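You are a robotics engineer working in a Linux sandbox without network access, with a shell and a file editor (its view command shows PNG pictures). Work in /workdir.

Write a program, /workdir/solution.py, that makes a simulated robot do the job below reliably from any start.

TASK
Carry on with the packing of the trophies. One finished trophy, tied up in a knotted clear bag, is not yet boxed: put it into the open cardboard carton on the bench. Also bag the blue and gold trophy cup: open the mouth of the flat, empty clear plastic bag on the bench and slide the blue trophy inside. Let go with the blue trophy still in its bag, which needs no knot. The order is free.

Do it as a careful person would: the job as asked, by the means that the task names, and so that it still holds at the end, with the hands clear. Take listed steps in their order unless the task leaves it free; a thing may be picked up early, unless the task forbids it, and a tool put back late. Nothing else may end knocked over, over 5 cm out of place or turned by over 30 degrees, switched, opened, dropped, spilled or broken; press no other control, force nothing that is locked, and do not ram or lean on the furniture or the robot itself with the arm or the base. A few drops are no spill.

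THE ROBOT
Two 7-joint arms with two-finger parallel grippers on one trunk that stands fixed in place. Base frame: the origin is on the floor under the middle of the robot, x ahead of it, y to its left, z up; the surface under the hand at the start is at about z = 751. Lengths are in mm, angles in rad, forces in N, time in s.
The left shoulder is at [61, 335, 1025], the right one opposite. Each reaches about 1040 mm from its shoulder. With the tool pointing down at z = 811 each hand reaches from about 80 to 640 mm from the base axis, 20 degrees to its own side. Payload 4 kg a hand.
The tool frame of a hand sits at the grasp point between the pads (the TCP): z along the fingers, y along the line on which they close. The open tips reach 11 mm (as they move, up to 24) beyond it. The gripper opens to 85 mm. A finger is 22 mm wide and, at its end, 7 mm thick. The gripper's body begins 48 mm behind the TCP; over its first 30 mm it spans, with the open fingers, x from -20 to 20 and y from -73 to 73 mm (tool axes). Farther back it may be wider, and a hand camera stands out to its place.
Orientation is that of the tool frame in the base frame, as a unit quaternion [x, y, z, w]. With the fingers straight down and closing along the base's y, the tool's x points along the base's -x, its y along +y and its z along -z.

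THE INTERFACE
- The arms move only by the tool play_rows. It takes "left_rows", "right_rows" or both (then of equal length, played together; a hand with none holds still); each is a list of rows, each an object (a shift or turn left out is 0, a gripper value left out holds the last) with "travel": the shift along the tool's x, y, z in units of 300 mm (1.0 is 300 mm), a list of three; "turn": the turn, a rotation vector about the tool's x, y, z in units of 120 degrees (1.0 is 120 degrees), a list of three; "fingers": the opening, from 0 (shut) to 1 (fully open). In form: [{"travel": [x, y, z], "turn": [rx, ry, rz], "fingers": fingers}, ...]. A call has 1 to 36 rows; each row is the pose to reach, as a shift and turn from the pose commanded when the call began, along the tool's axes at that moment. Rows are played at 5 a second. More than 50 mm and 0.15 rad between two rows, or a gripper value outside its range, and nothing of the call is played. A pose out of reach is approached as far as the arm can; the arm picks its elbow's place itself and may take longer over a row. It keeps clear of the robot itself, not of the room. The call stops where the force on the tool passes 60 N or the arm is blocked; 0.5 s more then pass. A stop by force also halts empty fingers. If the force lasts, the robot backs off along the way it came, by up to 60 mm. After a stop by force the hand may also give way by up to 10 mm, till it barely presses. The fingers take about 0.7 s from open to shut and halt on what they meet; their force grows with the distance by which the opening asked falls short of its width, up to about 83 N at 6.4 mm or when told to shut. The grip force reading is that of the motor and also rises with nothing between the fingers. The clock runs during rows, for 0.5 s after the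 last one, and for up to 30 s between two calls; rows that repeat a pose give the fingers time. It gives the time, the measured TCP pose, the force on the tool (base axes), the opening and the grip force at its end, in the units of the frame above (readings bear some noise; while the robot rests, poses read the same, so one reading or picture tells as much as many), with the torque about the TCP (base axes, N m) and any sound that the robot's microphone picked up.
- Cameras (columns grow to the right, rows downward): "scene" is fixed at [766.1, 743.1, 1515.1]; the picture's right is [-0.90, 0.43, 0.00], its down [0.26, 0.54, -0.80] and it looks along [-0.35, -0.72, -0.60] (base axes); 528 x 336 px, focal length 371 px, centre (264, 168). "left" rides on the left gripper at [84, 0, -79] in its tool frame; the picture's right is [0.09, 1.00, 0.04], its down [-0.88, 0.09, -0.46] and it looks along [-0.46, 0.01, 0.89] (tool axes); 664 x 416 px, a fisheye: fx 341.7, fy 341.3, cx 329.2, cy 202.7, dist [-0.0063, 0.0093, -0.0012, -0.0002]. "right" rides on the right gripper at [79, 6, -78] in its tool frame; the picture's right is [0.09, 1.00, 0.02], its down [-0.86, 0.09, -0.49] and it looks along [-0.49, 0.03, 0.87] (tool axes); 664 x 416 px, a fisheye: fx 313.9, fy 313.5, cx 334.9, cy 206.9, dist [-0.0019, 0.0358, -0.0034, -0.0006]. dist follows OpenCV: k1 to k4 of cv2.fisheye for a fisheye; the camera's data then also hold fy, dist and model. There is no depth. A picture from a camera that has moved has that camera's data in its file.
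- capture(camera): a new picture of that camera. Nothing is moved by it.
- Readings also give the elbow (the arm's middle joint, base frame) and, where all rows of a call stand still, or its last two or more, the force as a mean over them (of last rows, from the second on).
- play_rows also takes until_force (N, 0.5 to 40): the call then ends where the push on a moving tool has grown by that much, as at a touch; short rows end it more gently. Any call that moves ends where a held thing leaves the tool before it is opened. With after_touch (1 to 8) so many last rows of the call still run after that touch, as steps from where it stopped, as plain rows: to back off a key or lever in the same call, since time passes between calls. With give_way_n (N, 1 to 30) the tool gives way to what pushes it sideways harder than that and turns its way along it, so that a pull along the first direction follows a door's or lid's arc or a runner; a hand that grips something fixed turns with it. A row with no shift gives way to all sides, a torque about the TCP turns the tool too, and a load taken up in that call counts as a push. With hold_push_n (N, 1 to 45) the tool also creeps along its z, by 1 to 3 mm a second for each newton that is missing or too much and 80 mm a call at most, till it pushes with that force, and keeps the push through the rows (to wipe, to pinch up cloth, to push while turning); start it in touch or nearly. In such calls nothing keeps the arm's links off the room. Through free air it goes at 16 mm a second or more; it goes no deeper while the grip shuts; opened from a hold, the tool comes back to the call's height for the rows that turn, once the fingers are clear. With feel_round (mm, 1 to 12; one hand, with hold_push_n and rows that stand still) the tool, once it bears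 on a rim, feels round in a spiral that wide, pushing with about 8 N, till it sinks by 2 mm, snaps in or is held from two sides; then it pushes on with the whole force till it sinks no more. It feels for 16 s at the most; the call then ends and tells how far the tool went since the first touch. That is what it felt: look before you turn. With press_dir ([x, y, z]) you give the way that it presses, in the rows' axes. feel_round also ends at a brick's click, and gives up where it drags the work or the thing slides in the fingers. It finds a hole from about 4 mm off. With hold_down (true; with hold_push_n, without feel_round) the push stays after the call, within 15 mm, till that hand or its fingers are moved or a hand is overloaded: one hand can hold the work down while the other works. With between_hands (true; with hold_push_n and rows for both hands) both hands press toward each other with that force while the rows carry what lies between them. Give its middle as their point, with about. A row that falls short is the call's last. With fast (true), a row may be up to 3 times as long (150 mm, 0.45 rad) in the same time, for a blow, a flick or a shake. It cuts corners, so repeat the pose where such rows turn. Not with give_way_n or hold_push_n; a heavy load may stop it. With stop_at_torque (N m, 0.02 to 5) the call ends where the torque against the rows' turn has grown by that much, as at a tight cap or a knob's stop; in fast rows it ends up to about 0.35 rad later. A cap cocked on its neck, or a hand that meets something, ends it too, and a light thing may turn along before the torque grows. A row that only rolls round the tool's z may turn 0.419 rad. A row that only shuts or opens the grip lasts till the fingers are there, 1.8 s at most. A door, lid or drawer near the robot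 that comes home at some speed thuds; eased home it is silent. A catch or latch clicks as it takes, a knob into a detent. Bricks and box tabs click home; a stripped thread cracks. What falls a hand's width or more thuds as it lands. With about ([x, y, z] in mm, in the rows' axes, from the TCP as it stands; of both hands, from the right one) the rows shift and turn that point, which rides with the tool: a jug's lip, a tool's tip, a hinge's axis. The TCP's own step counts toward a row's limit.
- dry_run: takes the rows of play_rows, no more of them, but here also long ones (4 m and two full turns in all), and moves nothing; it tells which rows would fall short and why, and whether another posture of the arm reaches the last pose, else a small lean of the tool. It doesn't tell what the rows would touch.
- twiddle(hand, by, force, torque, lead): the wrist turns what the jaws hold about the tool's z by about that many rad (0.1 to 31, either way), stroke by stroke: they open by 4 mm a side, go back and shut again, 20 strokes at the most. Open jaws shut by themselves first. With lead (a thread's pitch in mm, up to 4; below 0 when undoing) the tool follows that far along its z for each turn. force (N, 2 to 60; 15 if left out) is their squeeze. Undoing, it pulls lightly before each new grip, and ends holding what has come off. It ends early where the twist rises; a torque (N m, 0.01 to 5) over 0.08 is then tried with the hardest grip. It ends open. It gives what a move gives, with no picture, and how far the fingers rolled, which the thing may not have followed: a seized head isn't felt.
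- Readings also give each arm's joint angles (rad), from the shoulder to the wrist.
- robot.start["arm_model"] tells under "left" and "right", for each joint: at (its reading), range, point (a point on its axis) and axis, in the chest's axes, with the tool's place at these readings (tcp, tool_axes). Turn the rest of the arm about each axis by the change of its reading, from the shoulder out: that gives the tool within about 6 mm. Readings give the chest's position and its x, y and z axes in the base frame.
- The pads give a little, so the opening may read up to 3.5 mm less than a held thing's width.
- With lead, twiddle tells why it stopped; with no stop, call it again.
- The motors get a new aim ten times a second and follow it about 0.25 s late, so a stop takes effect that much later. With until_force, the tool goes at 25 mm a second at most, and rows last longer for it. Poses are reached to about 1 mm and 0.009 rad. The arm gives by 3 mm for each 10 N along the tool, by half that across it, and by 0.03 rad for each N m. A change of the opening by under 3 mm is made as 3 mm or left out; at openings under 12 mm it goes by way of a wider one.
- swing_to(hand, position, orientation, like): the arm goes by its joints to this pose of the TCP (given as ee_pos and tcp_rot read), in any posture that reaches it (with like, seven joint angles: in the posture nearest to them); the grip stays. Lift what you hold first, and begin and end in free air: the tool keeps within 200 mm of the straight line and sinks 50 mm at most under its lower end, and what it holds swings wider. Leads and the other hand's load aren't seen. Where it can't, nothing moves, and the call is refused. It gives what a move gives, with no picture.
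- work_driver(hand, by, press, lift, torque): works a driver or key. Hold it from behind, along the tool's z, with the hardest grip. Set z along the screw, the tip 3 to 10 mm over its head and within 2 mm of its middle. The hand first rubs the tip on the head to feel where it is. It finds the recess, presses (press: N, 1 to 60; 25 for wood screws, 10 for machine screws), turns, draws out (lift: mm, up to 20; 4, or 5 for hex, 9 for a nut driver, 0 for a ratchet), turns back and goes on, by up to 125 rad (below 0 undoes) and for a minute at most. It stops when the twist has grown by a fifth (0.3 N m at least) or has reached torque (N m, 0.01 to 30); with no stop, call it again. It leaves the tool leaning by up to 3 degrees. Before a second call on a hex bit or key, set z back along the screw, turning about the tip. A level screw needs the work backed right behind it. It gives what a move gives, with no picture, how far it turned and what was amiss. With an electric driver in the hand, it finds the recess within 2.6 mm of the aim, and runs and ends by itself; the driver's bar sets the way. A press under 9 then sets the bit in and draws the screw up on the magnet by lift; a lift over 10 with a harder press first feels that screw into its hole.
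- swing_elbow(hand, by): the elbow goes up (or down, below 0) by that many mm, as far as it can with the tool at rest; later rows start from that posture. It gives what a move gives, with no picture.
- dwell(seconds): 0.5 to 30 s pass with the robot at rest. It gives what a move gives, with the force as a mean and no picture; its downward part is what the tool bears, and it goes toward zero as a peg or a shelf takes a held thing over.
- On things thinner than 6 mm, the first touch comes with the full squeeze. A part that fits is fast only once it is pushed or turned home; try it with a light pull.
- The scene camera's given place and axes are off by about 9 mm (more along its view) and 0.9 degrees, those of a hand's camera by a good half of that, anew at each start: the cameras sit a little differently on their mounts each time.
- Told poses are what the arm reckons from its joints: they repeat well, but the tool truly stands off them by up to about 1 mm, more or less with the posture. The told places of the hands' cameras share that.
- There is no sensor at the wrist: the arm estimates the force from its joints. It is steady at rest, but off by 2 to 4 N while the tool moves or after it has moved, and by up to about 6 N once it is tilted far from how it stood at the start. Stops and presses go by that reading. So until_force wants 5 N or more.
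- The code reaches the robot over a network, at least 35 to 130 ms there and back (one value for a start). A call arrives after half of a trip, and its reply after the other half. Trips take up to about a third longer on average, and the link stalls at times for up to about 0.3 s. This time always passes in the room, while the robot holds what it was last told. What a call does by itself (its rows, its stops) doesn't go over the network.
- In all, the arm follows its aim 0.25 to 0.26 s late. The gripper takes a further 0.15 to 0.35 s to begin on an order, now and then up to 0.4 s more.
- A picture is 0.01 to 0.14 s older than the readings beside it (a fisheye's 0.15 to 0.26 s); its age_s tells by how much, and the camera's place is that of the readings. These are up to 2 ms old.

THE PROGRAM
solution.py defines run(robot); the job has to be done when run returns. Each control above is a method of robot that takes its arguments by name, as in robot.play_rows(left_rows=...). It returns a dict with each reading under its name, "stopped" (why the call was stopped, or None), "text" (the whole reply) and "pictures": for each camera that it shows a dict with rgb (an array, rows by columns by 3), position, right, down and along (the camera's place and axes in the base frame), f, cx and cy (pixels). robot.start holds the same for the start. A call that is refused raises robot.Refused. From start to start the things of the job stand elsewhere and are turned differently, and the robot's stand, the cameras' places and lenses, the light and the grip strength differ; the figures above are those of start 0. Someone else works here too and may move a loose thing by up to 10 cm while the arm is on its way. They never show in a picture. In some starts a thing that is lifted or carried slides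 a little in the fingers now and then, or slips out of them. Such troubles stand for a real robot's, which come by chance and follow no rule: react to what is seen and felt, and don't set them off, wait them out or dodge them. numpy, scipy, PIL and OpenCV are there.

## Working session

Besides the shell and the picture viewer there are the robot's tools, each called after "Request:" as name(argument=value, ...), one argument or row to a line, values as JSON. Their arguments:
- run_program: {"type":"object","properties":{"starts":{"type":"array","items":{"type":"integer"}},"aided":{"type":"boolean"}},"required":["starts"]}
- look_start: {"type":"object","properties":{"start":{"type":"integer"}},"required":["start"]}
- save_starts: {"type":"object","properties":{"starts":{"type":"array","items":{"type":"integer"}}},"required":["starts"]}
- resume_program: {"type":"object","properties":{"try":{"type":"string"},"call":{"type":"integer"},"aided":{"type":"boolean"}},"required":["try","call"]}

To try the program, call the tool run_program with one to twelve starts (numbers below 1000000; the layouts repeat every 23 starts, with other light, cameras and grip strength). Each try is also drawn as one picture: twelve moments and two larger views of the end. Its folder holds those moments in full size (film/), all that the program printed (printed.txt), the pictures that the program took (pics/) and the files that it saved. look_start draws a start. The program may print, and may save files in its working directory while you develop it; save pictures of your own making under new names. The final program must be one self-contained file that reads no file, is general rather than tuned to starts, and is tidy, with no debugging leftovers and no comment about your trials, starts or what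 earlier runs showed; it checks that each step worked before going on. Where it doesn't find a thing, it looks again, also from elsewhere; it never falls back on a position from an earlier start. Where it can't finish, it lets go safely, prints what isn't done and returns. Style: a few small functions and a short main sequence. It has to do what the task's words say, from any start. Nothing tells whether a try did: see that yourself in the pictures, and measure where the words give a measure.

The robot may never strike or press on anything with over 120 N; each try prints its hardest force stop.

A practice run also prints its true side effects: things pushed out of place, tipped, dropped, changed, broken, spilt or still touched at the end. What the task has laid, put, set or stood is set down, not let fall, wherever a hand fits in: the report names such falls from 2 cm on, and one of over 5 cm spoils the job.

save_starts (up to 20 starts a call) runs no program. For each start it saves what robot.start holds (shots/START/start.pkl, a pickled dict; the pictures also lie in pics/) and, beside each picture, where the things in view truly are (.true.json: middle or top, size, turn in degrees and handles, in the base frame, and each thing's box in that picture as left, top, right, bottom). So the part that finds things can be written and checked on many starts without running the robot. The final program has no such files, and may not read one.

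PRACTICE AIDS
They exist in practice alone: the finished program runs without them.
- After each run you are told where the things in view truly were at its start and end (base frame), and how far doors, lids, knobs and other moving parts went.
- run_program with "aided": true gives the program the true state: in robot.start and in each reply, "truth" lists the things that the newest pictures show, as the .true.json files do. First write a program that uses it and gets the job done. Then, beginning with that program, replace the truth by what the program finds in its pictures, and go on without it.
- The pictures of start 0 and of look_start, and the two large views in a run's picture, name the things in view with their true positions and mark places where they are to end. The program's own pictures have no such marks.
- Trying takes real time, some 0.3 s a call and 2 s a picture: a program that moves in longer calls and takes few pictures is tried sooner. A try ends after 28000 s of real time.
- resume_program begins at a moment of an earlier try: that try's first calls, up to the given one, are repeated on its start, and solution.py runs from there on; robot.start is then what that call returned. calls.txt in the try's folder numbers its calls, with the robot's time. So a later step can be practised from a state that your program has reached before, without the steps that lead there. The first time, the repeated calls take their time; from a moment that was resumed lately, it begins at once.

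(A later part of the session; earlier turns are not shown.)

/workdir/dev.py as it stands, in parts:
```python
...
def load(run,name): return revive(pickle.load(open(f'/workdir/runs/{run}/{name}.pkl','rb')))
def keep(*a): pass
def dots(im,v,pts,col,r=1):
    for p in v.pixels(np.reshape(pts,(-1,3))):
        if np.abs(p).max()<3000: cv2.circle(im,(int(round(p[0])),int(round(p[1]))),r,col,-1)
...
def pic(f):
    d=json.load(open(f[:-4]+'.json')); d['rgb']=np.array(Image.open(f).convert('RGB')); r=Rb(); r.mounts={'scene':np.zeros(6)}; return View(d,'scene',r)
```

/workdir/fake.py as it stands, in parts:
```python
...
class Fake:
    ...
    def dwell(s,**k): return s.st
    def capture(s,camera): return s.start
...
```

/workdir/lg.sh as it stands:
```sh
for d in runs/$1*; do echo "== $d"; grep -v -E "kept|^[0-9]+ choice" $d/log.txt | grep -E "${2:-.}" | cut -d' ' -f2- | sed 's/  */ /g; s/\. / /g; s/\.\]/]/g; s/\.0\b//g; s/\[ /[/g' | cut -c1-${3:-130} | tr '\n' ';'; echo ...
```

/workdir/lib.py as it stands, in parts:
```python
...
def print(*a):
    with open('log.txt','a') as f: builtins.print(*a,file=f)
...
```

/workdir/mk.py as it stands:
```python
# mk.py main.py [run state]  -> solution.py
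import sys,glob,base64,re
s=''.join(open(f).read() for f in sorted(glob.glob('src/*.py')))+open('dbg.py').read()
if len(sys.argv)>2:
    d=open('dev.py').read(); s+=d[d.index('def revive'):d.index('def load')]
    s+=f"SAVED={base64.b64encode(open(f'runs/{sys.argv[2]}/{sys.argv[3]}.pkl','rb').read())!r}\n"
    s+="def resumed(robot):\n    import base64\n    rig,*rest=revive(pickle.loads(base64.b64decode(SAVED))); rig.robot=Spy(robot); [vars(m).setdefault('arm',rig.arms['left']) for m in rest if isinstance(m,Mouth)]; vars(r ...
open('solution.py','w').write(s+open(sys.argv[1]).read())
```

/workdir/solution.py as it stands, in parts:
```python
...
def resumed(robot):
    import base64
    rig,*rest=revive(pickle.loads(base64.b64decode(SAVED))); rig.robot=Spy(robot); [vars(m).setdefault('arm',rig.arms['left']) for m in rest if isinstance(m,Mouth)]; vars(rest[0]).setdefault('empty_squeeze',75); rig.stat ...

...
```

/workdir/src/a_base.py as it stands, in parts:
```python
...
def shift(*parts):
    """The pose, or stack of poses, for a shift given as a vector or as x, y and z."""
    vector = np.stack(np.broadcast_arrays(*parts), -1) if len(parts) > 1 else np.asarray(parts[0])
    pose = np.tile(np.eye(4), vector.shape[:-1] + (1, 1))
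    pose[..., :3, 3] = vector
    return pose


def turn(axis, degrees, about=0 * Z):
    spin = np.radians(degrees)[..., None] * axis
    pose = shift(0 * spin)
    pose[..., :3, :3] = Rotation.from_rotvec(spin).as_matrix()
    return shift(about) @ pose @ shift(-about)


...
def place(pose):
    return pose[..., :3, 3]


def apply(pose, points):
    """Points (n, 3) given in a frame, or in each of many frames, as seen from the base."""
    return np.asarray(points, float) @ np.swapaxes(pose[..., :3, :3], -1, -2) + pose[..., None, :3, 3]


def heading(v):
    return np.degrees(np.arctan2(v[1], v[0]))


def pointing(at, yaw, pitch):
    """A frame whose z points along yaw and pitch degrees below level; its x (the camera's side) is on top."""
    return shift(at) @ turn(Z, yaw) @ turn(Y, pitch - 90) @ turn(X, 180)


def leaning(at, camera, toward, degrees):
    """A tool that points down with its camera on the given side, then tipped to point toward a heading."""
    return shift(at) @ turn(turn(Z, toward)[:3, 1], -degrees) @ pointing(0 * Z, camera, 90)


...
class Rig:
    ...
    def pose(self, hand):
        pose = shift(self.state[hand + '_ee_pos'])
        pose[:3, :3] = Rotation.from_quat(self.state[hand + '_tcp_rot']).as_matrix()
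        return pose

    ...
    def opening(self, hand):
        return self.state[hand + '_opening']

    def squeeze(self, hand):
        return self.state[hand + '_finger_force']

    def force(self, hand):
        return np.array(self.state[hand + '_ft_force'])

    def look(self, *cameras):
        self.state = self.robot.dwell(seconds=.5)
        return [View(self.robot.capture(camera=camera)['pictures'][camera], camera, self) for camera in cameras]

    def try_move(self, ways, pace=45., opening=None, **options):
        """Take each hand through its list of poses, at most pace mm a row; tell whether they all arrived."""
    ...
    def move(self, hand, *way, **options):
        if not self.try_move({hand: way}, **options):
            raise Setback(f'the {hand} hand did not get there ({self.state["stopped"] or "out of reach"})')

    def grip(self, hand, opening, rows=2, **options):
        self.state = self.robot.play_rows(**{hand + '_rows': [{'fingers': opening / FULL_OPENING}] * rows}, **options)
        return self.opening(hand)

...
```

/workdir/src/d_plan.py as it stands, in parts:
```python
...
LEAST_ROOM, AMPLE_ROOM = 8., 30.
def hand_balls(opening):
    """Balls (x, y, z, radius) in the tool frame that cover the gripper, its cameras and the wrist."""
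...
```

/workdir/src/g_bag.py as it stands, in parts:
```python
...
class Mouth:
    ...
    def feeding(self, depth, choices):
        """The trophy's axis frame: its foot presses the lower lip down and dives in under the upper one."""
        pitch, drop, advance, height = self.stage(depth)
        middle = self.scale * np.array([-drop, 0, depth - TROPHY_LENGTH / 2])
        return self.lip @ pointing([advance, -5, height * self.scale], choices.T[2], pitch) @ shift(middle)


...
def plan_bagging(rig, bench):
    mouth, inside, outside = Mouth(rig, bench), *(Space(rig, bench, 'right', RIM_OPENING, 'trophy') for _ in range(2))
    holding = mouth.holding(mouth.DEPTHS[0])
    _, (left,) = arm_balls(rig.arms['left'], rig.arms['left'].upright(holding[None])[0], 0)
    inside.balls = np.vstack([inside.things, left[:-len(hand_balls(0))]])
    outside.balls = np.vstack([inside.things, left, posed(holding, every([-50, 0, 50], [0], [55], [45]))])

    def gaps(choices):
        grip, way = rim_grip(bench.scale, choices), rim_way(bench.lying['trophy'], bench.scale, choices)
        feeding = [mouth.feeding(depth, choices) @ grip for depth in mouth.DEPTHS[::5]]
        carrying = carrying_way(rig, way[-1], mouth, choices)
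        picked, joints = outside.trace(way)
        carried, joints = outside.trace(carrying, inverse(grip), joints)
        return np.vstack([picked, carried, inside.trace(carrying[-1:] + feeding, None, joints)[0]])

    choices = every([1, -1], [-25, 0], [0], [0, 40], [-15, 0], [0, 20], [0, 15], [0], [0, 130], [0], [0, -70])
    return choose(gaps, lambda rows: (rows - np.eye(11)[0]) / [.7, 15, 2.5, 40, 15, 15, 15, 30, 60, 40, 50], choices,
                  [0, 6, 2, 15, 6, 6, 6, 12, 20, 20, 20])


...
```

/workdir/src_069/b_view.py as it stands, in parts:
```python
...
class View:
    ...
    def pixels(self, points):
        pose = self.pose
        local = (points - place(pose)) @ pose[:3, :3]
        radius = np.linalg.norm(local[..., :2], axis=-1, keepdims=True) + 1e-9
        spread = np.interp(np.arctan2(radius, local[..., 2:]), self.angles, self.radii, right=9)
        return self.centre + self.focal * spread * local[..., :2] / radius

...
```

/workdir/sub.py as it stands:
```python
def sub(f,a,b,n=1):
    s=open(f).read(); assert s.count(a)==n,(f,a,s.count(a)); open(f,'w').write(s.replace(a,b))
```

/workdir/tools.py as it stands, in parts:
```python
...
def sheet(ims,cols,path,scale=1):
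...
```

```bash
cd /workdir && python - <<'E'
from sub import sub
g='src/g_bag.py'
sub(g,"left[:-len(hand_balls(0))]])","left[:-len(hand_balls(0))] + [0, 0, 0, LEAST_ROOM]])")
sub(g,"""        return self.lip @ pointing([advance, -5, height * self.scale], choices.T[2], pitch) @ shift(middle)""",
"""        skew = choices.T[2] * np.interp(depth, [110, 235], [1, .4])
        return self.lip @ pointing([advance, -5, height * self.scale], skew, pitch) @ shift(middle)""")
sub(g,"mouth.DEPTHS[::5]","mouth.STAGES[:, 0]")
E
python t18.py 27 30 | sed 's/  */ /g'; cat e0.py; python mk.py e0.py
```

```text
27 1.1 [665 165] -4 0 [ 1 29 12 -35 -6 21 -8 1 9 -20 -97] 30 0 48 hands (19, 235, 0, 2) -1
30 1.13 [468 11] -2 0 [ 1 -30 -3 51 -4 18 12 -9 151 -21 44] 17 0 50 17:carton/27 hands (15, 235, 0, 2) -3
```

Request:
run_program(
  starts=[96,92,106,110,111,99,101,102,104,114],
)

```text
start 96: the program ran to its end; ended at 460 s after 232 calls; force stops 0; side effects: none; picture: runs/080_start96/film.png
truly, at the start (base frame, mm): knotted trophy pack middle [547.0, 414.0, 859.0], turned 5.0 degrees; packing carton middle [931.0, -489.0, 911.0], turned -113.0 degrees; trophy cup middle [508.0, -109.0, 869.0], turned 66.0 degrees; clear plastic bag middle [839.0, 147.0, 836.0]
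truly, at the end (base frame, mm): knotted trophy pack middle [554.0, 442.0, 859.0], turned 8.0 degrees; packing carton middle [931.0, -489.0, 911.0], turned -113.0 degrees; trophy cup middle [857.0, 174.0, 869.0], turned 12.0 degrees; clear plastic bag middle [839.0, 164.0, 866.0]; trophy cup middle [761.0, 465.0, 869.0], turned -105.0 degrees; trophy cup middle [1030.0, 324.0, 878.0], turned 156.0 degrees
truly, parts that move: packing carton near flap turns from 0 (shut) to 140 (open) degrees: 140.1 at the start, 140.1 to 140.1 on the way, 140.1 at the end; packing carton right flap turns from 0 (shut) to 110 (open) degrees: 104 at the start, 104 to 104 on the way, 104 at the end; packing carton left flap turns from 0 (shut) to 125 (open) degrees: 125 at the start, 125 to 125 on the way, 125 at the end; packing carton rear flap turns from 0 (shut) to 110 (open) degrees: 96 at the start, 96 to 96 on the way, 96 at the end
Setback: the right hand did not get there (stopped in row 3 (right hand): the held thing left the tool; the commanded pose is now the measured one)
Setback: the left hand did not get there (stopped in row 3 (left hand): the held thing left the tool; the commanded pose is now the measured one)
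Setback: the left hand did not get there (stopped in row 3 (left hand): the held thing left the tool; the commanded pose is now the measured one)
Not done: the pack is not boxed

start 92: the program ran to its end; ended at 411 s after 218 calls; force stops 0; side effects: none; picture: runs/080_start92/film.png
truly, at the start (base frame, mm): knotted trophy pack middle [385.0, 300.0, 775.0], turned 3.0 degrees; packing carton middle [704.0, -302.0, 822.0], turned -83.0 degrees; trophy cup middle [397.0, -217.0, 783.0], turned 86.0 degrees; clear plastic bag middle [660.0, 24.0, 753.0]; packing carton near flap middle [512.0, -327.0, 944.0], turned to 140.1 degrees (shut 0.0, open 140.0); packing carton left flap middle [680.0, -119.0, 953.0], turned to 125.1 degrees (shut 0.0, open 125.0); trophy cup middle [585.0, 314.0, 783.0], turned -104.0 degrees
truly, at the end (base frame, mm): knotted trophy pack middle [294.0, 149.0, 786.0], turned -76.0 degrees; packing carton middle [704.0, -302.0, 822.0], turned -83.0 degrees; trophy cup middle [653.0, 26.0, 784.0], turned 11.0 degrees; clear plastic bag middle [644.0, 17.0, 781.0]; packing carton left flap middle [680.0, -119.0, 953.0], turned to 125.1 degrees (shut 0.0, open 125.0); trophy cup middle [585.0, 314.0, 783.0], turned -104.0 degrees; packing carton near flap middle [512.0, -327.0, 944.0], turned to 140.1 degrees (shut 0.0, open 140.0); trophy cup middle [833.0, 188.0, 792.0], turned 157.0 degrees; bagged trophy middle [640.0, -308.0, 788.0]; trophy cup middle [641.0, -311.0, 790.0], turned -67.0 degrees; bagged trophy middle [767.0, -292.0, 788.0]; trophy cup middle [768.0, -294.0, 790.0], turned -78.0 degrees; weighing tray middle [922.0, -42.0, 771.0], turned -4.0 degrees; packing carton rear flap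 middle [850.0, -283.0, 969.0], turned to 96.0 degrees (shut 0.0, open 110.0); shallow crate middle [845.0, 305.0, 803.0], turned -4.0 degrees; trophy cup middle [847.0, 304.0, 791.0], turned -14.0 degrees
truly, parts that move: packing carton near flap turns from 0 (shut) to 140 (open) degrees: 140.1 at the start, 140.1 to 140.1 on the way, 140.1 at the end; packing carton left flap turns from 0 (shut) to 125 (open) degrees: 125.1 at the start, 125.1 to 125.1 on the way, 125.1 at the end; packing carton right flap turns from 0 (shut) to 110 (open) degrees: 104 at the start, 104 to 104 on the way, 104 at the end; packing carton rear flap turns from 0 (shut) to 110 (open) degrees: 96 at the start, 96 to 96 on the way, 96 at the end
Setback: the right hand did not get there (stopped in row 7 (right hand): the held thing left the tool; the commanded pose is now the measured one)
Setback: the right arm was stopped (stopped (right hand): the held thing left the tool; the commanded pose is now the measured one)
Setback: the pack is not to be seen on the bench
Not done: the pack is not boxed

start 106: the program ran to its end; ended at 318 s after 177 calls; force stops 0; side effects: none; picture: runs/080_start106/film.png
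truly, at the start (base frame, mm): knotted trophy pack middle [333.0, 361.0, 881.0], turned 18.0 degrees; packing carton middle [903.0, -524.0, 934.0], turned -78.0 degrees; trophy cup middle [362.0, -211.0, 890.0], turned 92.0 degrees; clear plastic bag middle [664.0, 95.0, 857.0]
truly, at the end (base frame, mm): knotted trophy pack middle [307.0, 413.0, 881.0], turned 8.0 degrees; packing carton middle [903.0, -524.0, 934.0], turned -78.0 degrees; trophy cup middle [644.0, 98.0, 891.0], turned -3.0 degrees; clear plastic bag middle [629.0, 84.0, 889.0]; trophy cup middle [543.0, 408.0, 890.0], turned -78.0 degrees; trophy cup middle [835.0, 300.0, 899.0], turned 163.0 degrees
truly, parts that move: packing carton near flap turns from 0 (shut) to 140 (open) degrees: 140.3 at the start, 140.3 to 140.3 on the way, 140.3 at the end; packing carton left flap turns from 0 (shut) to 125 (open) degrees: 125.1 at the start, 125.1 to 125.1 on the way, 125.1 at the end; packing carton right flap turns from 0 (shut) to 110 (open) degrees: 104 at the start, 104 to 104 on the way, 104 at the end
Setback: the right hand did not get there (stopped in row 5 (right hand): the held thing left the tool; the commanded pose is now the measured one)
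Setback: the right hand did not get there (stopped in row 5 (right hand): the held thing left the tool; the commanded pose is now the measured one)
Setback: the left arm has no clear way
Not done: the pack is not boxed

start 110: the program ran to its end; ended at 372 s after 180 calls; force stops 2, the hardest at 90 N; side effects: bag was pushed out of place; picture: runs/080_start110/film.png
truly, at the start (base frame, mm): knotted trophy pack middle [398.0, 201.0, 764.0], turned 14.0 degrees; packing carton middle [626.0, -323.0, 811.0], turned -8.0 degrees; trophy cup middle [399.0, -290.0, 773.0], turned 104.0 degrees; clear plastic bag middle [664.0, -54.0, 743.0]; packing carton left flap middle [444.0, -296.0, 941.0], turned to 125.1 degrees (shut 0.0, open 125.0); packing carton rear flap middle [647.0, -178.0, 957.0], turned to 96.0 degrees (shut 0.0, open 110.0); packing carton near flap middle [598.0, -513.0, 932.0], turned to 140.3 degrees (shut 0.0, open 140.0); trophy lid middle [519.0, -242.0, 783.0], turned 0.0 degrees; trophy lid middle [501.0, -368.0, 783.0], turned 4.0 degrees; bagged trophy middle [633.0, -259.0, 777.0]; bagged trophy middle [614.0, -385.0, 777.0]; packing carton right flap middle [784.0, -346.0, 951.0], turned to 104.0 degrees (shut 0.0, open 110.0); trophy cup middle [635.0, -259.0, 779.0], turned 0.0 degrees; trophy cup middle [617.0, -385.0, 779.0], turned 4.0 degrees; trophy cup middle [594.0, 234.0, 773.0], turned -86.0 degrees
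truly, at the end (base frame, mm): knotted trophy pack middle [641.0, -333.0, 772.0], turned -98.0 degrees; packing carton middle [626.0, -323.0, 811.0], turned -8.0 degrees; trophy cup middle [490.0, -41.0, 763.0], turned -146.0 degrees; clear plastic bag middle [498.0, -60.0, 766.0]; packing carton left flap middle [444.0, -296.0, 940.0], turned to 125.3 degrees (shut 0.0, open 125.0); packing carton near flap middle [598.0, -513.0, 932.0], turned to 140.6 degrees (shut 0.0, open 140.0)
truly, parts that move: packing carton left flap turns from 0 (shut) to 125 (open) degrees: 125.1 at the start, 125.1 to 125.3 on the way, 125.3 at the end; packing carton rear flap turns from 0 (shut) to 110 (open) degrees: 96 at the start, 96 to 96 on the way, 96 at the end; packing carton near flap turns from 0 (shut) to 140 (open) degrees: 140.3 at the start, 140.3 to 140.6 on the way, 140.6 at the end; packing carton right flap turns from 0 (shut) to 110 (open) degrees: 104 at the start, 104 to 104.1 on the way, 104.1 at the end
Setback: the trophy is caught in the bag
Setback: the trophy lies where the left hand cannot take it
Setback: the trophy lies where the left hand cannot take it
Not done: the trophy is not bagged

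start 111: the program ran to its end; ended at 257 s after 135 calls; force stops 0; side effects: none; picture: runs/080_start111/film.png
truly, at the start (base frame, mm): knotted trophy pack middle [324.0, 368.0, 876.0], turned 18.0 degrees; packing carton middle [703.0, -475.0, 930.0], turned 115.0 degrees; trophy cup middle [375.0, -212.0, 886.0], turned 108.0 degrees; clear plastic bag middle [657.0, 82.0, 852.0]; packing carton right flap middle [626.0, -309.0, 1089.0], turned to 104.0 degrees (shut 0.0, open 110.0); packing carton rear flap middle [552.0, -545.0, 1096.0], turned to 96.0 degrees (shut 0.0, open 110.0)
truly, at the end (base frame, mm): knotted trophy pack middle [705.0, -493.0, 895.0], turned -152.0 degrees; packing carton middle [703.0, -475.0, 930.0], turned 115.0 degrees; trophy cup middle [669.0, 79.0, 886.0], turned -11.0 degrees; clear plastic bag middle [652.0, 64.0, 882.0]; trophy cup middle [549.0, 405.0, 886.0], turned -100.0 degrees; packing carton right flap middle [626.0, -309.0, 1089.0], turned to 104.0 degrees (shut 0.0, open 110.0); trophy cup middle [840.0, 279.0, 895.0], turned -162.0 degrees
truly, parts that move: packing carton right flap turns from 0 (shut) to 110 (open) degrees: 104 at the start, 104 to 104 on the way, 104 at the end; packing carton rear flap turns from 0 (shut) to 110 (open) degrees: 96 at the start, 96 to 96 on the way, 96 at the end; packing carton near flap turns from 0 (shut) to 140 (open) degrees: 140 at the start, 140 to 140.1 on the way, 140.1 at the end; packing carton left flap turns from 0 (shut) to 125 (open) degrees: 125 at the start, 125 to 125 on the way, 125 at the end

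start 99: the program ran to its end; ended at 266 s after 138 calls; force stops 0; side effects: none; picture: runs/080_start99/film.png
truly, at the start (base frame, mm): knotted trophy pack middle [311.0, 292.0, 880.0], turned 17.0 degrees; packing carton middle [579.0, -645.0, 934.0], turned -88.0 degrees; trophy cup middle [321.0, -282.0, 890.0], turned 69.0 degrees; clear plastic bag middle [650.0, 2.0, 856.0]; packing carton left flap middle [572.0, -436.0, 1082.0], turned to 125.1 degrees (shut 0.0, open 125.0); packing carton near flap middle [359.0, -653.0, 1073.0], turned to 140.2 degrees (shut 0.0, open 140.0)
truly, at the end (base frame, mm): knotted trophy pack middle [291.0, 299.0, 880.0], turned -4.0 degrees; packing carton middle [579.0, -645.0, 934.0], turned -88.0 degrees; trophy cup middle [660.0, -6.0, 890.0], turned -8.0 degrees; clear plastic bag middle [637.0, -24.0, 888.0]; trophy cup middle [554.0, 328.0, 890.0], turned -83.0 degrees; trophy cup middle [840.0, 195.0, 899.0], turned 158.0 degrees; packing carton left flap middle [572.0, -436.0, 1082.0], turned to 125.1 degrees (shut 0.0, open 125.0)
truly, parts that move: packing carton left flap turns from 0 (shut) to 125 (open) degrees: 125.1 at the start, 125.1 to 125.1 on the way, 125.1 at the end; packing carton near flap turns from 0 (shut) to 140 (open) degrees: 140.2 at the start, 140.2 to 140.2 on the way, 140.2 at the end; packing carton rear flap turns from 0 (shut) to 110 (open) degrees: 96 at the start, 96 to 96 on the way, 96 at the end; packing carton right flap turns from 0 (shut) to 110 (open) degrees: 104 at the start, 104 to 104 on the way, 104 at the end
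Setback: the pack is not to be seen on the bench
Setback: the left arm has no clear way
Setback: the left arm has no clear way
Not done: the pack is not boxed

start 101: the program ran to its end; ended at 286 s after 156 calls; force stops 0; side effects: none; picture: runs/080_start101/film.png
truly, at the start (base frame, mm): knotted trophy pack middle [370.0, 306.0, 773.0], turned 8.0 degrees; packing carton middle [686.0, -466.0, 820.0], turned 133.0 degrees; trophy cup middle [405.0, -194.0, 781.0], turned 108.0 degrees; clear plastic bag middle [653.0, 60.0, 751.0]; packing carton right flap middle [577.0, -349.0, 960.0], turned to 104.0 degrees (shut 0.0, open 110.0); packing carton rear flap middle [580.0, -566.0, 965.0], turned to 96.0 degrees (shut 0.0, open 110.0)
truly, at the end (base frame, mm): knotted trophy pack middle [690.0, -458.0, 779.0], turned 45.0 degrees; packing carton middle [686.0, -466.0, 820.0], turned 133.0 degrees; trophy cup middle [665.0, 55.0, 782.0], turned -10.0 degrees; clear plastic bag middle [647.0, 45.0, 778.0]; trophy cup middle [563.0, 343.0, 781.0], turned -82.0 degrees; trophy cup middle [815.0, 231.0, 789.0], turned 160.0 degrees; packing carton right flap middle [577.0, -349.0, 960.0], turned to 104.1 degrees (shut 0.0, open 110.0); weighing tray middle [916.0, 8.0, 767.0], turned -1.0 degrees; shallow crate middle [821.0, 347.0, 801.0], turned -1.0 degrees; trophy cup middle [823.0, 347.0, 789.0], turned -11.0 degrees
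truly, parts that move: packing carton right flap turns from 0 (shut) to 110 (open) degrees: 104 at the start, 104 to 104.1 on the way, 104.1 at the end; packing carton rear flap turns from 0 (shut) to 110 (open) degrees: 96 at the start, 96 to 96 on the way, 96 at the end; packing carton near flap turns from 0 (shut) to 140 (open) degrees: 140.1 at the start, 140.1 to 140.3 on the way, 140.3 at the end; packing carton left flap turns from 0 (shut) to 125 (open) degrees: 125.1 at the start, 125.1 to 125.2 on the way, 125.2 at the end

start 102: the program ran to its end; ended at 226 s after 126 calls; force stops 0; side effects: none; picture: runs/080_start102/film.png
truly, at the start (base frame, mm): knotted trophy pack middle [398.0, 394.0, 892.0], turned 9.0 degrees; packing carton middle [850.0, -436.0, 946.0], turned 43.0 degrees; trophy cup middle [427.0, -173.0, 902.0], turned 73.0 degrees; clear plastic bag middle [732.0, 134.0, 868.0]; packing carton rear flap middle [737.0, -314.0, 1112.0], turned to 96.0 degrees (shut 0.0, open 110.0)
truly, at the end (base frame, mm): knotted trophy pack middle [461.0, 400.0, 892.0], turned 11.0 degrees; packing carton middle [850.0, -436.0, 946.0], turned 43.0 degrees; trophy cup middle [733.0, 135.0, 902.0], turned -4.0 degrees; clear plastic bag middle [716.0, 115.0, 899.0]; trophy cup middle [609.0, 451.0, 902.0], turned -97.0 degrees; trophy cup middle [905.0, 341.0, 911.0], turned 163.0 degrees
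truly, parts that move: packing carton rear flap turns from 0 (shut) to 110 (open) degrees: 96 at the start, 96 to 96 on the way, 96 at the end; packing carton left flap turns from 0 (shut) to 125 (open) degrees: 125.1 at the start, 125.1 to 125.1 on the way, 125.1 at the end; packing carton right flap turns from 0 (shut) to 110 (open) degrees: 104 at the start, 104 to 104 on the way, 104 at the end; packing carton near flap turns from 0 (shut) to 140 (open) degrees: 140.2 at the start, 140.2 to 140.2 on the way, 140.2 at the end
Setback: the right hand did not get there (stopped in row 7 (right hand): the held thing left the tool; the commanded pose is now the measured one)
Setback: the left arm has no clear way
Setback: the left arm has no clear way
Not done: the pack is not boxed

start 104: the program ran to its end; ended at 370 s after 208 calls; force stops 0; side effects: none; picture: runs/080_start104/film.png
truly, at the start (base frame, mm): knotted trophy pack middle [321.0, 344.0, 764.0], turned 13.0 degrees; packing carton middle [789.0, -457.0, 810.0], turned 5.0 degrees; trophy cup middle [396.0, -156.0, 772.0], turned 97.0 degrees; clear plastic bag middle [638.0, 126.0, 743.0]; packing carton left flap middle [610.0, -471.0, 937.0], turned to 125.0 degrees (shut 0.0, open 125.0)
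truly, at the end (base frame, mm): knotted trophy pack middle [324.0, 388.0, 764.0], turned 7.0 degrees; packing carton middle [789.0, -457.0, 810.0], turned 5.0 degrees; trophy cup middle [642.0, 124.0, 772.0], turned -2.0 degrees; clear plastic bag middle [637.0, 116.0, 767.0]; trophy cup middle [514.0, 391.0, 772.0], turned -74.0 degrees; trophy cup middle [774.0, 312.0, 780.0], turned -155.0 degrees; weighing tray middle [901.0, 109.0, 760.0], turned 6.0 degrees; shallow crate middle [765.0, 428.0, 791.0], turned 6.0 degrees; trophy cup middle [767.0, 428.0, 779.0], turned -3.0 degrees; trophy lid middle [889.0, 324.0, 784.0], turned -155.0 degrees
truly, parts that move: packing carton left flap turns from 0 (shut) to 125 (open) degrees: 125 at the start, 125 to 125 on the way, 125 at the end; packing carton rear flap turns from 0 (shut) to 110 (open) degrees: 96 at the start, 96 to 96 on the way, 96 at the end; packing carton near flap turns from 0 (shut) to 140 (open) degrees: 140.1 at the start, 140.1 to 140.1 on the way, 140.1 at the end
Setback: the right hand did not get there (stopped in row 3 (right hand): the held thing left the tool; the commanded pose is now the measured one)
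Setback: the right hand did not get there (stopped in row 3 (right hand): the held thing left the tool; the commanded pose is now the measured one)
Setback: the right hand did not get there (stopped in row 3 (right hand): the held thing left the tool; the commanded pose is now the measured one)
Not done: the pack is not boxed

start 114: the program ran to its end; ended at 253 s after 132 calls; force stops 0; side effects: none; picture: runs/080_start114/film.png
truly, at the start (base frame, mm): knotted trophy pack middle [409.0, 289.0, 765.0], turned 16.0 degrees; packing carton middle [724.0, -341.0, 812.0], turned -3.0 degrees; trophy cup middle [380.0, -212.0, 774.0], turned 66.0 degrees; clear plastic bag middle [676.0, 17.0, 744.0]; packing carton left flap middle [543.0, -331.0, 939.0], turned to 125.1 degrees (shut 0.0, open 125.0); packing carton rear flap middle [732.0, -197.0, 956.0], turned to 96.0 degrees (shut 0.0, open 110.0); trophy cup middle [605.0, 303.0, 774.0], turned -105.0 degrees
truly, at the end (base frame, mm): knotted trophy pack middle [725.0, -347.0, 771.0], turned -87.0 degrees; packing carton middle [724.0, -341.0, 812.0], turned -3.0 degrees; trophy cup middle [674.0, 17.0, 774.0], turned -5.0 degrees; clear plastic bag middle [667.0, 8.0, 769.0]; packing carton rear flap middle [732.0, -197.0, 956.0], turned to 96.0 degrees (shut 0.0, open 110.0); trophy cup middle [605.0, 303.0, 774.0], turned -105.0 degrees; packing carton left flap middle [543.0, -331.0, 939.0], turned to 125.2 degrees (shut 0.0, open 125.0); trophy cup middle [847.0, 174.0, 781.0], turned -166.0 degrees; weighing tray middle [932.0, -51.0, 761.0], turned -5.0 degrees; shallow crate middle [860.0, 290.0, 793.0], turned -5.0 degrees; trophy cup middle [863.0,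 289.0, 781.0], turned -15.0 degrees; trophy lid middle [963.0, 163.0, 785.0], turned -166.0 degrees
truly, parts that move: packing carton left flap turns from 0 (shut) to 125 (open) degrees: 125.1 at the start, 125.1 to 125.2 on the way, 125.2 at the end; packing carton rear flap turns from 0 (shut) to 110 (open) degrees: 96 at the start, 96 to 96 on the way, 96 at the end; packing carton near flap turns from 0 (shut) to 140 (open) degrees: 140.2 at the start, 140.2 to 140.4 on the way, 140.4 at the end; packing carton right flap turns from 0 (shut) to 110 (open) degrees: 104 at the start, 104 to 104.1 on the way, 104.1 at the end
```

```bash
cd /workdir && bash lg.sh 080 "pack|held [0-9]{2}|laid|STOP" 44 | cut -c1-420; ls -d runs/*/boxed1.pkl | tr '\n' ' '; for d in $(ls -d runs/0[0-7]*/boxed1.pkl); do grep -h -E "held [0-9]{2}|laid" $(dirname $d)/log.txt | cut -d' ' -f2- | tr '\n' ';'; done
```

```text
== runs/080_start101
find pack 0.79 [363 304 776];find pack 0.98 [1 -3 7];close pack 0.72 7;held 55.3 33.7;STOP call 49 play_rows row 7 (right hand): t;laid 57 [1.5 -0.5 1 ] 36;STOP call 148 play_rows row 4 (right hand): ;
== runs/080_start102
find pack 0.88 [392 391 895];find pack 0.93 [0 -5 4];close pack 0.78 13;held 54.7 43.2;STOP call 35 play_rows row 7 (right hand): t;STOP call 118 play_rows row 4 (right hand): ;
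== runs/080_start104
find pack 0.81 [318 342 766];find pack 0.98 [1 0 10];close pack 0.82 5;held 40.3 91.1;STOP call 41 play_rows row 3 (right hand): t;find pack 0.81 [317 359 766];find pack 0.97 [1 -0 11];close pack 0.82 7;held 39.7 92.9;STOP call 83 play_rows row 3 (right hand): t;find pack 0.85 [319 373 766];find pack 0.98 [1 0 10];close pack 0.84 5;held 41.6 86.3;STOP call 125 play_rows row 3 (right hand): ;STOP call 200 play_rows ro
== runs/080_start106
find pack 0.84 [328 356 884];find pack 0.96 [1 -3 5];close pack 0.86 13;held 35.9 78.8;STOP call 36 play_rows row 5 (right hand): t;find pack 0.84 [328 368 884];find pack 0.97 [1 -2 7];close pack 0.83 13;held 38 74.6;STOP call 77 play_rows row 5 (right hand): t;STOP call 169 play_rows row 5 (right hand): ;
== runs/080_start110
find pack 0.69 [389 197 769];find pack 0.99 [1 -2 13];close pack 0.83 9;held 49.9 91.5;laid 37 [0.9 -0.3 2.1] 49.9;STOP call 117 play_rows row 3 (right hand): ;STOP call 121 play_rows row 11 (left hand): ;STOP call 123 play_rows row 14 (left hand): ;STOP call 154 play_rows row 17 (left hand): ;STOP call 155 play_rows row 2 (left hand): t;
== runs/080_start111
find pack 0.74 [322 360 879];find pack 0.84 [1 1 14];close pack 0.65 11;held 56.8 26.2;STOP call 46 play_rows row 8 (right hand): t;laid 43 [0 0 0.3] 56.3;STOP call 127 play_rows row 5 (right hand): ;
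== runs/080_start114
find pack 0.78 [403 286 769];find pack 0.89 [0 -1 3];close pack 0.84 13;held 54 61.9;STOP call 48 play_rows row 8 (right hand): t;laid 41 [1 1.7 0.7] 47.6;STOP call 124 play_rows row 4 (right hand): ;
== runs/080_start92
find pack 0.85 [377 297 778];find pack 0.98 [0 -7 2];close pack 0.87 11;held 49.9 59.1;STOP call 36 play_rows row 7 (right hand): t;find pack 0.82 [375 274 778];find pack 0.99 [0 -6 4];close pack 0.88 12;held 50.9 59.9;STOP call 80 swing_to ght hand): the held th;find pack 0.48 [639 616 778];find pack 0.46 [639 617 778];find pack 0.45 [628 618 778];SETBACK the pack is not to be seen on the be;STOP call 174 play_rows 
== runs/080_start96
find pack 0.86 [540 412 862];find pack 0.92 [0 0 3];close pack 0.85 14;held 51.5 28.3;STOP call 36 play_rows row 3 (right hand): t;STOP call 37 play_rows row 2 (right hand): t;find pack 0.86 [540 428 862];find pack 1 [0 0 4];close pack 0.84 16;held 57.5 30.4;STOP call 88 play_rows row 3 (left hand): th;STOP call 90 play_rows row 2 (left hand): th;find pack 0.87 [540 434 862];find pack 0.99 [1 -5 8];close pack 0.85 6;
== runs/080_start99
find pack 0.53 [305 289 884];find pack 0.42 [303 288 884];find pack 0.55 [300 298 884];find pack 0.54 [306 288 884];find pack 0.43 [302 288 884];find pack 0.54 [300 298 884];SETBACK the pack is not to be seen on the be;STOP call 130 play_rows row 5 (right hand): ;
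runs/025_start23/boxed1.pkl runs/025_start24/boxed1.pkl runs/035_start69/boxed1.pkl runs/035_start76/boxed1.pkl runs/035_start81/boxed1.pkl runs/080_start101/boxed1.pkl runs/080_start110/boxed1.pkl runs/080_start111/boxed1.pkl runs/080_start114/boxed1.pkl held 51.7 53.2;laid 39.116678278012365 [-0.4  0.6  0.4] 47.5 stopped in row 8 (right hand): the force on the tool changed by as much as was asked; the commanded pose now lies on the row's line, as far along as the tool got;held 55.2 51.8;laid 35.17327912971367 [1.6 1.2 3.5] 54.8 None;held 50.8 93.2;laid 34.58324935780796 [1.6 2.2 2.1] 50.8 None;held 56.9 47.4;laid 40.08560991659742 [-1.1  0.1  0.1] 55.9 stopped in row 8 (right hand): the force on the tool changed by as much as was asked; the commanded pose now lies on the row's line, as far along as the tool got;held 38.4 51.6;laid 26.066914500680365 [-0.8 -0.6  0.6] 38.4 stopped in row 8 (right hand): the force on the tool changed by as much as was asked; the commanded pose now lies on the row's line, as far along as the tool got;held 38.9 54.5;laid 26.165156830131966 [-0.1  0.1 -0.1] 38.4 stopped in row 7 (right hand): the force on the tool changed by as much as was asked; the commanded pose now lies on the row's line, as far along as the tool got;held 38.4 51.9;laid 26.200100721480396 [-0.3 -0.1 -0.1] 38.4 stopped in row 8 (right hand): the force on the tool changed by as much as was asked; the commanded pose now lies on the row's line, as far along as the tool got;held 53.7 28.9;laid 38.09763432392079 [-0.7 -0.2  5.8] 48.9 None;
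```

```bash
cd /workdir && python - <<'E'
from dev import *
for s in 23,24,35: print([{k:v for k,v in t.items() if k not in('box',)} for t in truth_of(s) if t['name']=='knotted trophy pack'][0])
ims=[]
for s in 104,102:
    d=f'080_start{s}'; vs,B,near,fr=load(d,'near_pack1'); v=vs[0]; im=v.rgb.copy()
    for z in range(-120,121,40): dots(im,v,apply(fr,[z*B.scale*Z]),(255,0,0),2)
    ims.append(im)
    fs=sorted(glob.glob(f'runs/{d}/pics/*right.png')); i=[k for k,f in enumerate(fs) if np.allclose(json.load(open(f[:-4]+'.json'))['position'],place(v.told),atol=.2)][0]
    ims.append(np.array(Image.open(fs[i+1]).convert('RGB')))
    v=pic(f'runs/{d}/pics/009_left.png'); c=v.pixels(place(fr)).astype(int); ims.append(cv2.resize(np.pad(v.rgb,((99,99),(160,160),(0,0)))[c[1]+99-83:c[1]+99+83,c[0]+160-133:c[0]+160+133],(664,416),interpolation=cv2.INTER_CUBIC))
sheet(ims,3,'v/s.png',.75)
E
```

```text
{'name': 'knotted trophy pack', 'centre': [364.0, 293.0, 775.0], 'size': [87.0, 88.0, 247.0], 'yaw': -1.0, 'tilt': 85, 'foot_top_z': [705.0, 845.0]}
{'name': 'knotted trophy pack', 'centre': [386.0, 374.0, 891.0], 'size': [99.0, 100.0, 281.0], 'yaw': 9.0, 'tilt': 85, 'foot_top_z': [811.0, 971.0]}
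{'name': 'knotted trophy pack', 'centre': [312.0, 338.0, 764.0], 'size': [85.0, 86.0, 241.0], 'yaw': 32.0, 'tilt': 85, 'foot_top_z': [695.0, 832.0]}Traceback (most recent call last):
  File "<stdin>", line 10, in <module>
  File "/workdir/dev.py", line 42, in pic
    d=json.load(open(f[:-4]+'.json')); d['rgb']=np.array(Image.open(f).convert('RGB')); r=Rb(); r.mounts={'scene':np.zeros(6)}; return View(d,'scene',r)
                ~~~~^^^^^^^^^^^^^^^^
FileNotFoundError: [Errno 2] No such file or directory: 'runs/080_start104/pics/009_left.json'
```

View /workdir/v/s.png

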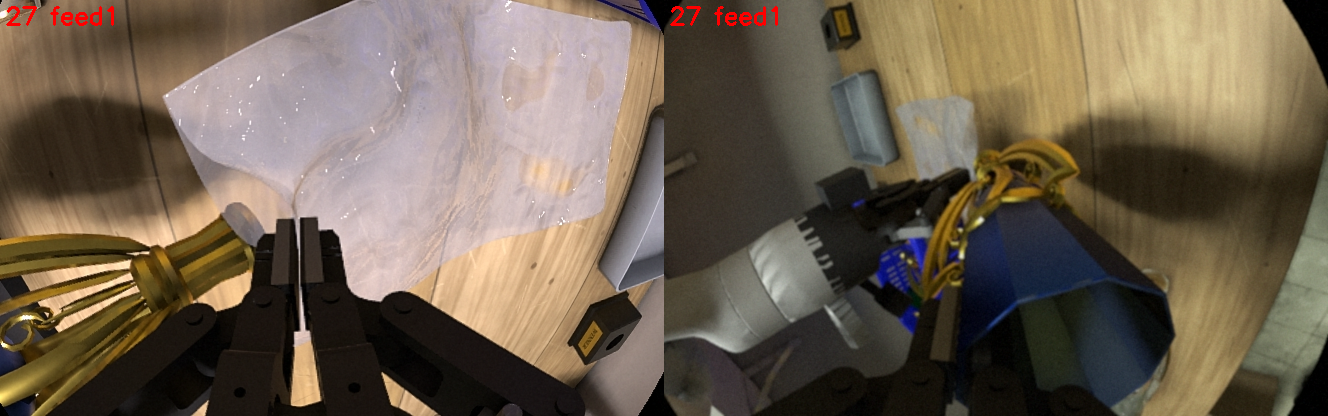

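```bash
cd /workdir && python - <<'E'
from dev import *
ims=[]
for s in 104,102:
    d=f'080_start{s}'; vs,B,near,fr=load(d,'near_pack1'); v=vs[0]; im=v.rgb.copy()
    for z in range(-120,121,40): dots(im,v,apply(fr,[z*B.scale*Z]),(255,0,0),2)
    ims.append(im)
    fs=sorted(glob.glob(f'runs/{d}/pics/*right.png')); i=[k for k,f in enumerate(fs) if np.allclose(json.load(open(f[:-4]+'.json'))['position'],place(v.told),atol=.2)][0]
    ims.append(np.array(Image.open(fs[i+1]).convert('RGB')))
    v=pic(sorted(glob.glob(f'runs/{d}/pics/*left.png'))[2]); c=v.pixels(place(fr)).astype(int); ims.append(cv2.resize(np.pad(v.rgb,((99,99),(160,160),(0,0)))[c[1]+99-95:c[1]+99+95,c[0]+160-152:c[0]+160+152],(664,416),interpolation=cv2.INTER_CUBIC))
sheet(ims,3,'v/s.png',.75)
E
for s in 104 102 106 92 96 101 114 111 110; do grep choice runs/080_start$s/log.txt | head -1 | sed 's/\. / /g; s/  */ /g' | cut -d']' -f1; done
```

```text
102 choice [ 17 180 5 1 -1 -1 -5 -9 15 28.
80 choice [ 20 180 9 1 -1 -1 3 2 -9 27.
96 choice [ 14 181 -25 2 -1 -1 -19 29 18 21.
98 choice [ 12 179 0 0 -1 -0 -4 56 5 3.
95 choice [ 41 -21 26 -14 -9 6 -1 154 32 18.
109 choice [ 0 179 8 0 -1 0 6 17 6 8.
84 choice [ 8 181 1 1 -1 0 7 6 10 25.
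73 choice [ 11 -1 -3 1 1 0 0 -19 -9 20.
89 choice [ 3 181 3 1 -1 0 7 -5 -11 1.
```

View /workdir/v/s.png

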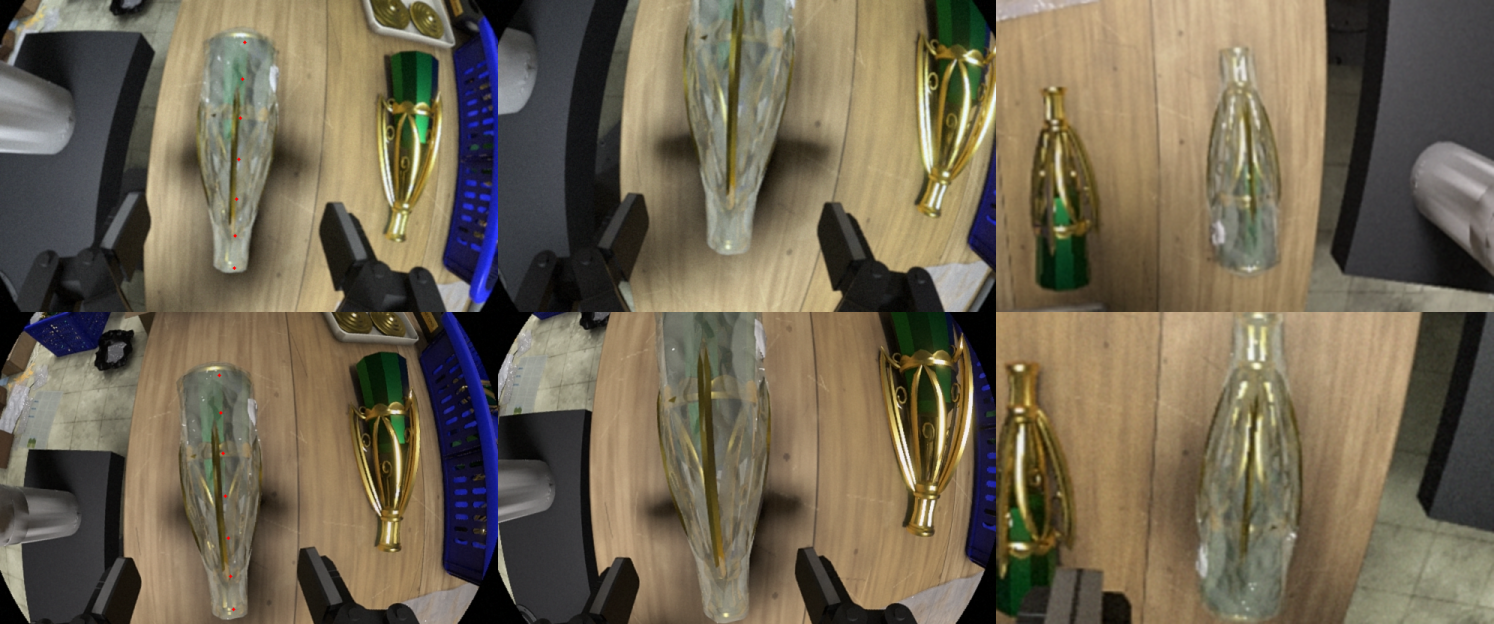

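```bash
cd /workdir && cat > e48.py <<'E'

def run(robot):
    rig,bench=resumed(robot)
    def p(t):
        vs=rig.look('right','scene'); keep('shot',vs,rig.pose('right')); tr=[x for x in robot.capture(camera='right')['truth'] if 'pack' in x['name'] and 'knot' in x['name']][0]
        print(t,rig.opening('right'),rig.squeeze('right'),rig.force('right').round(),place(rig.pose('right')).round(),tr['centre'],tr['yaw'],tr['tilt'])
    print(bench.height,bench.scale); p('start')
    rig.grip('right',0,3); p('shut')
    for i in range(3):
        rig.try_move({'right':[shift(12*Z)@rig.pose('right')]},pace=6); p('up')
E
python mk.py e48.py 080_start104 state1; cat > sh2.py <<'E'
from dev import *
d=sorted(glob.glob('runs/'+sys.argv[1]+'*'))[0]; R=[[],[]]
for f in eval("sorted(glob.glob(d+'/shot*.pkl'),key=lambda f:(len(f),f))["+(sys.argv[2] if len(sys.argv)>2 else ':')+"]"):
    (a,b),T=load(d[5:],os.path.basename(f)[:-4])[:2]; c=b.pixels(place(T)).astype(int); w=50 if b.camera=='scene' else 130
    R[0].append(cv2.resize(a.rgb[:380,140:520],(260,260),interpolation=cv2.INTER_AREA)); R[1].append(cv2.resize(np.pad(b.rgb,((w,w),(w,w),(0,0)))[c[1]:c[1]+2*w,c[0]:c[0]+2*w],(260,260),interpolation=cv2.INTER_CUBIC))
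sheet(sum(R,[]),len(R[0]),'v/s.png',1)
E
```

```text
(no output)
```

Request:
resume_program(
  try="080_start104",
  call=39,
  aided=true,
)

```text
start 104: the program ran to its end; ended at 95 s after 25 calls; force stops 0; side effects: packed is still touched; stock cup lies mostly off the cloth; picture: runs/081_start104/film.png
truly, at the start (base frame, mm): knotted trophy pack middle [321.0, 344.0, 764.0], turned 13.0 degrees; packing carton middle [789.0, -457.0, 810.0], turned 5.0 degrees; trophy cup middle [396.0, -156.0, 772.0], turned 97.0 degrees; clear plastic bag middle [638.0, 126.0, 743.0]; packing carton left flap middle [610.0, -471.0, 937.0], turned to 125.0 degrees (shut 0.0, open 125.0)
truly, at the end (base frame, mm): knotted trophy pack middle [323.0, 376.0, 763.0], turned 11.0 degrees; packing carton middle [789.0, -457.0, 810.0], turned 5.0 degrees; trophy cup middle [396.0, -156.0, 772.0], turned 97.0 degrees; clear plastic bag middle [638.0, 126.0, 743.0]; trophy cup middle [514.0, 391.0, 772.0], turned -74.0 degrees; trophy lid middle [478.0, 589.0, 756.0], turned 16.0 degrees; lid tray middle [505.0, 637.0, 752.0], turned 16.0 degrees; trophy lid middle [553.0, 610.0, 756.0], turned 16.0 degrees; trophy lid middle [457.0, 663.0, 756.0], turned 16.0 degrees
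truly, parts that move: packing carton left flap turns from 0 (shut) to 125 (open) degrees: 125 at the start, 125 to 125 on the way, 125 at the end; packing carton rear flap turns from 0 (shut) to 110 (open) degrees: 96 at the start, 96 to 96 on the way, 96 at the end
741.0407967177302 0.9746857500209929
start 85.1 0.1 [ 1. -1.  0.] [327. 292. 771.] [321.0, 344.0, 764.0] 13.0 85
shut 42.2 85.6 [ 2. -0.  9.] [328. 295. 780.] [324.0, 356.0, 764.0] 13.0 85
up 0.0 36.3 [ 3. -0. 29.] [332. 298. 807.] [325.0, 376.0, 759.0] 11.0 88
up 0.0 36.7 [ 4.  2. 16.] [331. 296. 807.] [324.0, 376.0, 760.0] 11.0 87
up 0.0 36.3 [2. 2. 5.] [328. 293. 809.] [323.0, 376.0, 763.0] 11.0 86
```

```bash
cd /workdir && python sh2.py 081
```

```text
(no output)
```

View /workdir/v/s.png

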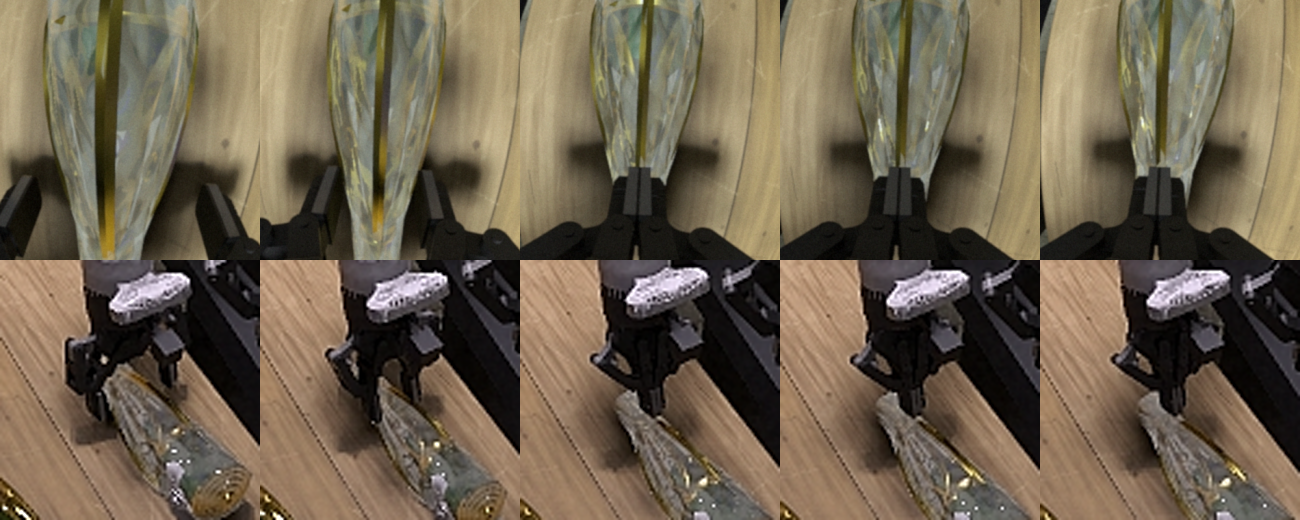

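```bash
cd /workdir && cat > e48.py <<'E'

def run(robot):
    rig,bench=resumed(robot); k=bench.scale
    def truth():
        tr=[x for x in robot.capture(camera='scene')['truth'] if 'knot' in x['name']][0]; return np.array([*tr['centre'],tr['yaw'],tr['tilt']])
    yaw0=heading(-rig.pose('right')[:3,0])-truth()[3]
    rig.move('right',shift(70*Z)@rig.pose('right'))
    for z in PROBE:
        t=truth(); f=shift(t[0],t[1],bench.height)@turn(Z,yaw0+t[3]); g=f@leaning([z*k,0,25 if z>80 else 22],180,0,0)
        rig.move('right',shift(70*Z)@g); ok=rig.try_move({'right':[g]},pace=10,until_force=8); a=truth()-t
        rig.grip('right',0,3); o=rig.opening('right'),rig.squeeze('right'),rig.force('right')[2],round(rig.pose('right')[2,3]-bench.height); b=truth()-t
        up=rig.try_move({'right':[shift(70*Z)@g]},pace=15); rig.state=robot.dwell(seconds=4); c=truth()-t
        print(z,ok,a,o,b,up,rig.opening('right'),rig.force('right')[2],c)
        rig.try_move({'right':[g]},pace=10,until_force=8); rig.grip('right',85); rig.move('right',shift(70*Z)@g)
PROBE=42,20,-10,-60,-95,98
E
python mk.py e48.py 080_start104 state1
```

```text
(no output)
```

Request:
resume_program(
  try="080_start104",
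  call=39,
  aided=true,
)

```text
start 104: the program crashed; ended at 120 s after 29 calls; force stops 0; side effects: stock cup lies mostly off the cloth; picture: runs/082_start104/film.png
truly, at the start (base frame, mm): knotted trophy pack middle [321.0, 344.0, 764.0], turned 13.0 degrees; packing carton middle [789.0, -457.0, 810.0], turned 5.0 degrees; trophy cup middle [396.0, -156.0, 772.0], turned 97.0 degrees; clear plastic bag middle [638.0, 126.0, 743.0]; packing carton left flap middle [610.0, -471.0, 937.0], turned to 125.0 degrees (shut 0.0, open 125.0)
truly, at the end (base frame, mm): knotted trophy pack middle [328.0, 365.0, 764.0], turned 15.0 degrees; packing carton middle [789.0, -457.0, 810.0], turned 5.0 degrees; trophy cup middle [396.0, -156.0, 772.0], turned 97.0 degrees; clear plastic bag middle [638.0, 126.0, 743.0]; trophy cup middle [514.0, 391.0, 772.0], turned -74.0 degrees; trophy lid middle [478.0, 589.0, 756.0], turned 16.0 degrees; lid tray middle [505.0, 637.0, 752.0], turned 16.0 degrees; trophy lid middle [457.0, 663.0, 756.0], turned 16.0 degrees; trophy lid middle [553.0, 610.0, 756.0], turned 16.0 degrees; shallow crate middle [765.0, 428.0, 791.0], turned 6.0 degrees; trophy cup middle [767.0, 428.0, 779.0], turned -3.0 degrees
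truly, parts that move: packing carton left flap turns from 0 (shut) to 125 (open) degrees: 125 at the start, 125 to 125 on the way, 125 at the end
42 True [0. 0. 0. 0. 0.] (55.7, 90.7, np.float64(4.9), 24) [5. 3. 0. 2. 0.] True 55.7 -0.6 [ 4.  2. 67.  2.  1.]
20 True [0. 1. 0. 0. 0.] (52.8, 89.1, np.float64(12.1), 36) [ 7. 10.  0.  0.  0.] False 0.0 3.5 [ 2. 17. -1. -1.  1.]
Traceback (most recent call last):
  File "solution.py", line 1258, in run
    rig.move('right',shift(70*Z)@g); ok=rig.try_move({'right':[g]},pace=10,until_force=8); a=truth()-t
    ~~~~~~~~^^^^^^^^^^^^^^^^^^^^^^^
  File "solution.py", line 205, in move
    raise Setback(f'the {hand} hand did not get there ({self.state["stopped"] or "out of reach"})')
<run_path>.Setback: the right hand did not get there (out of reach)
```

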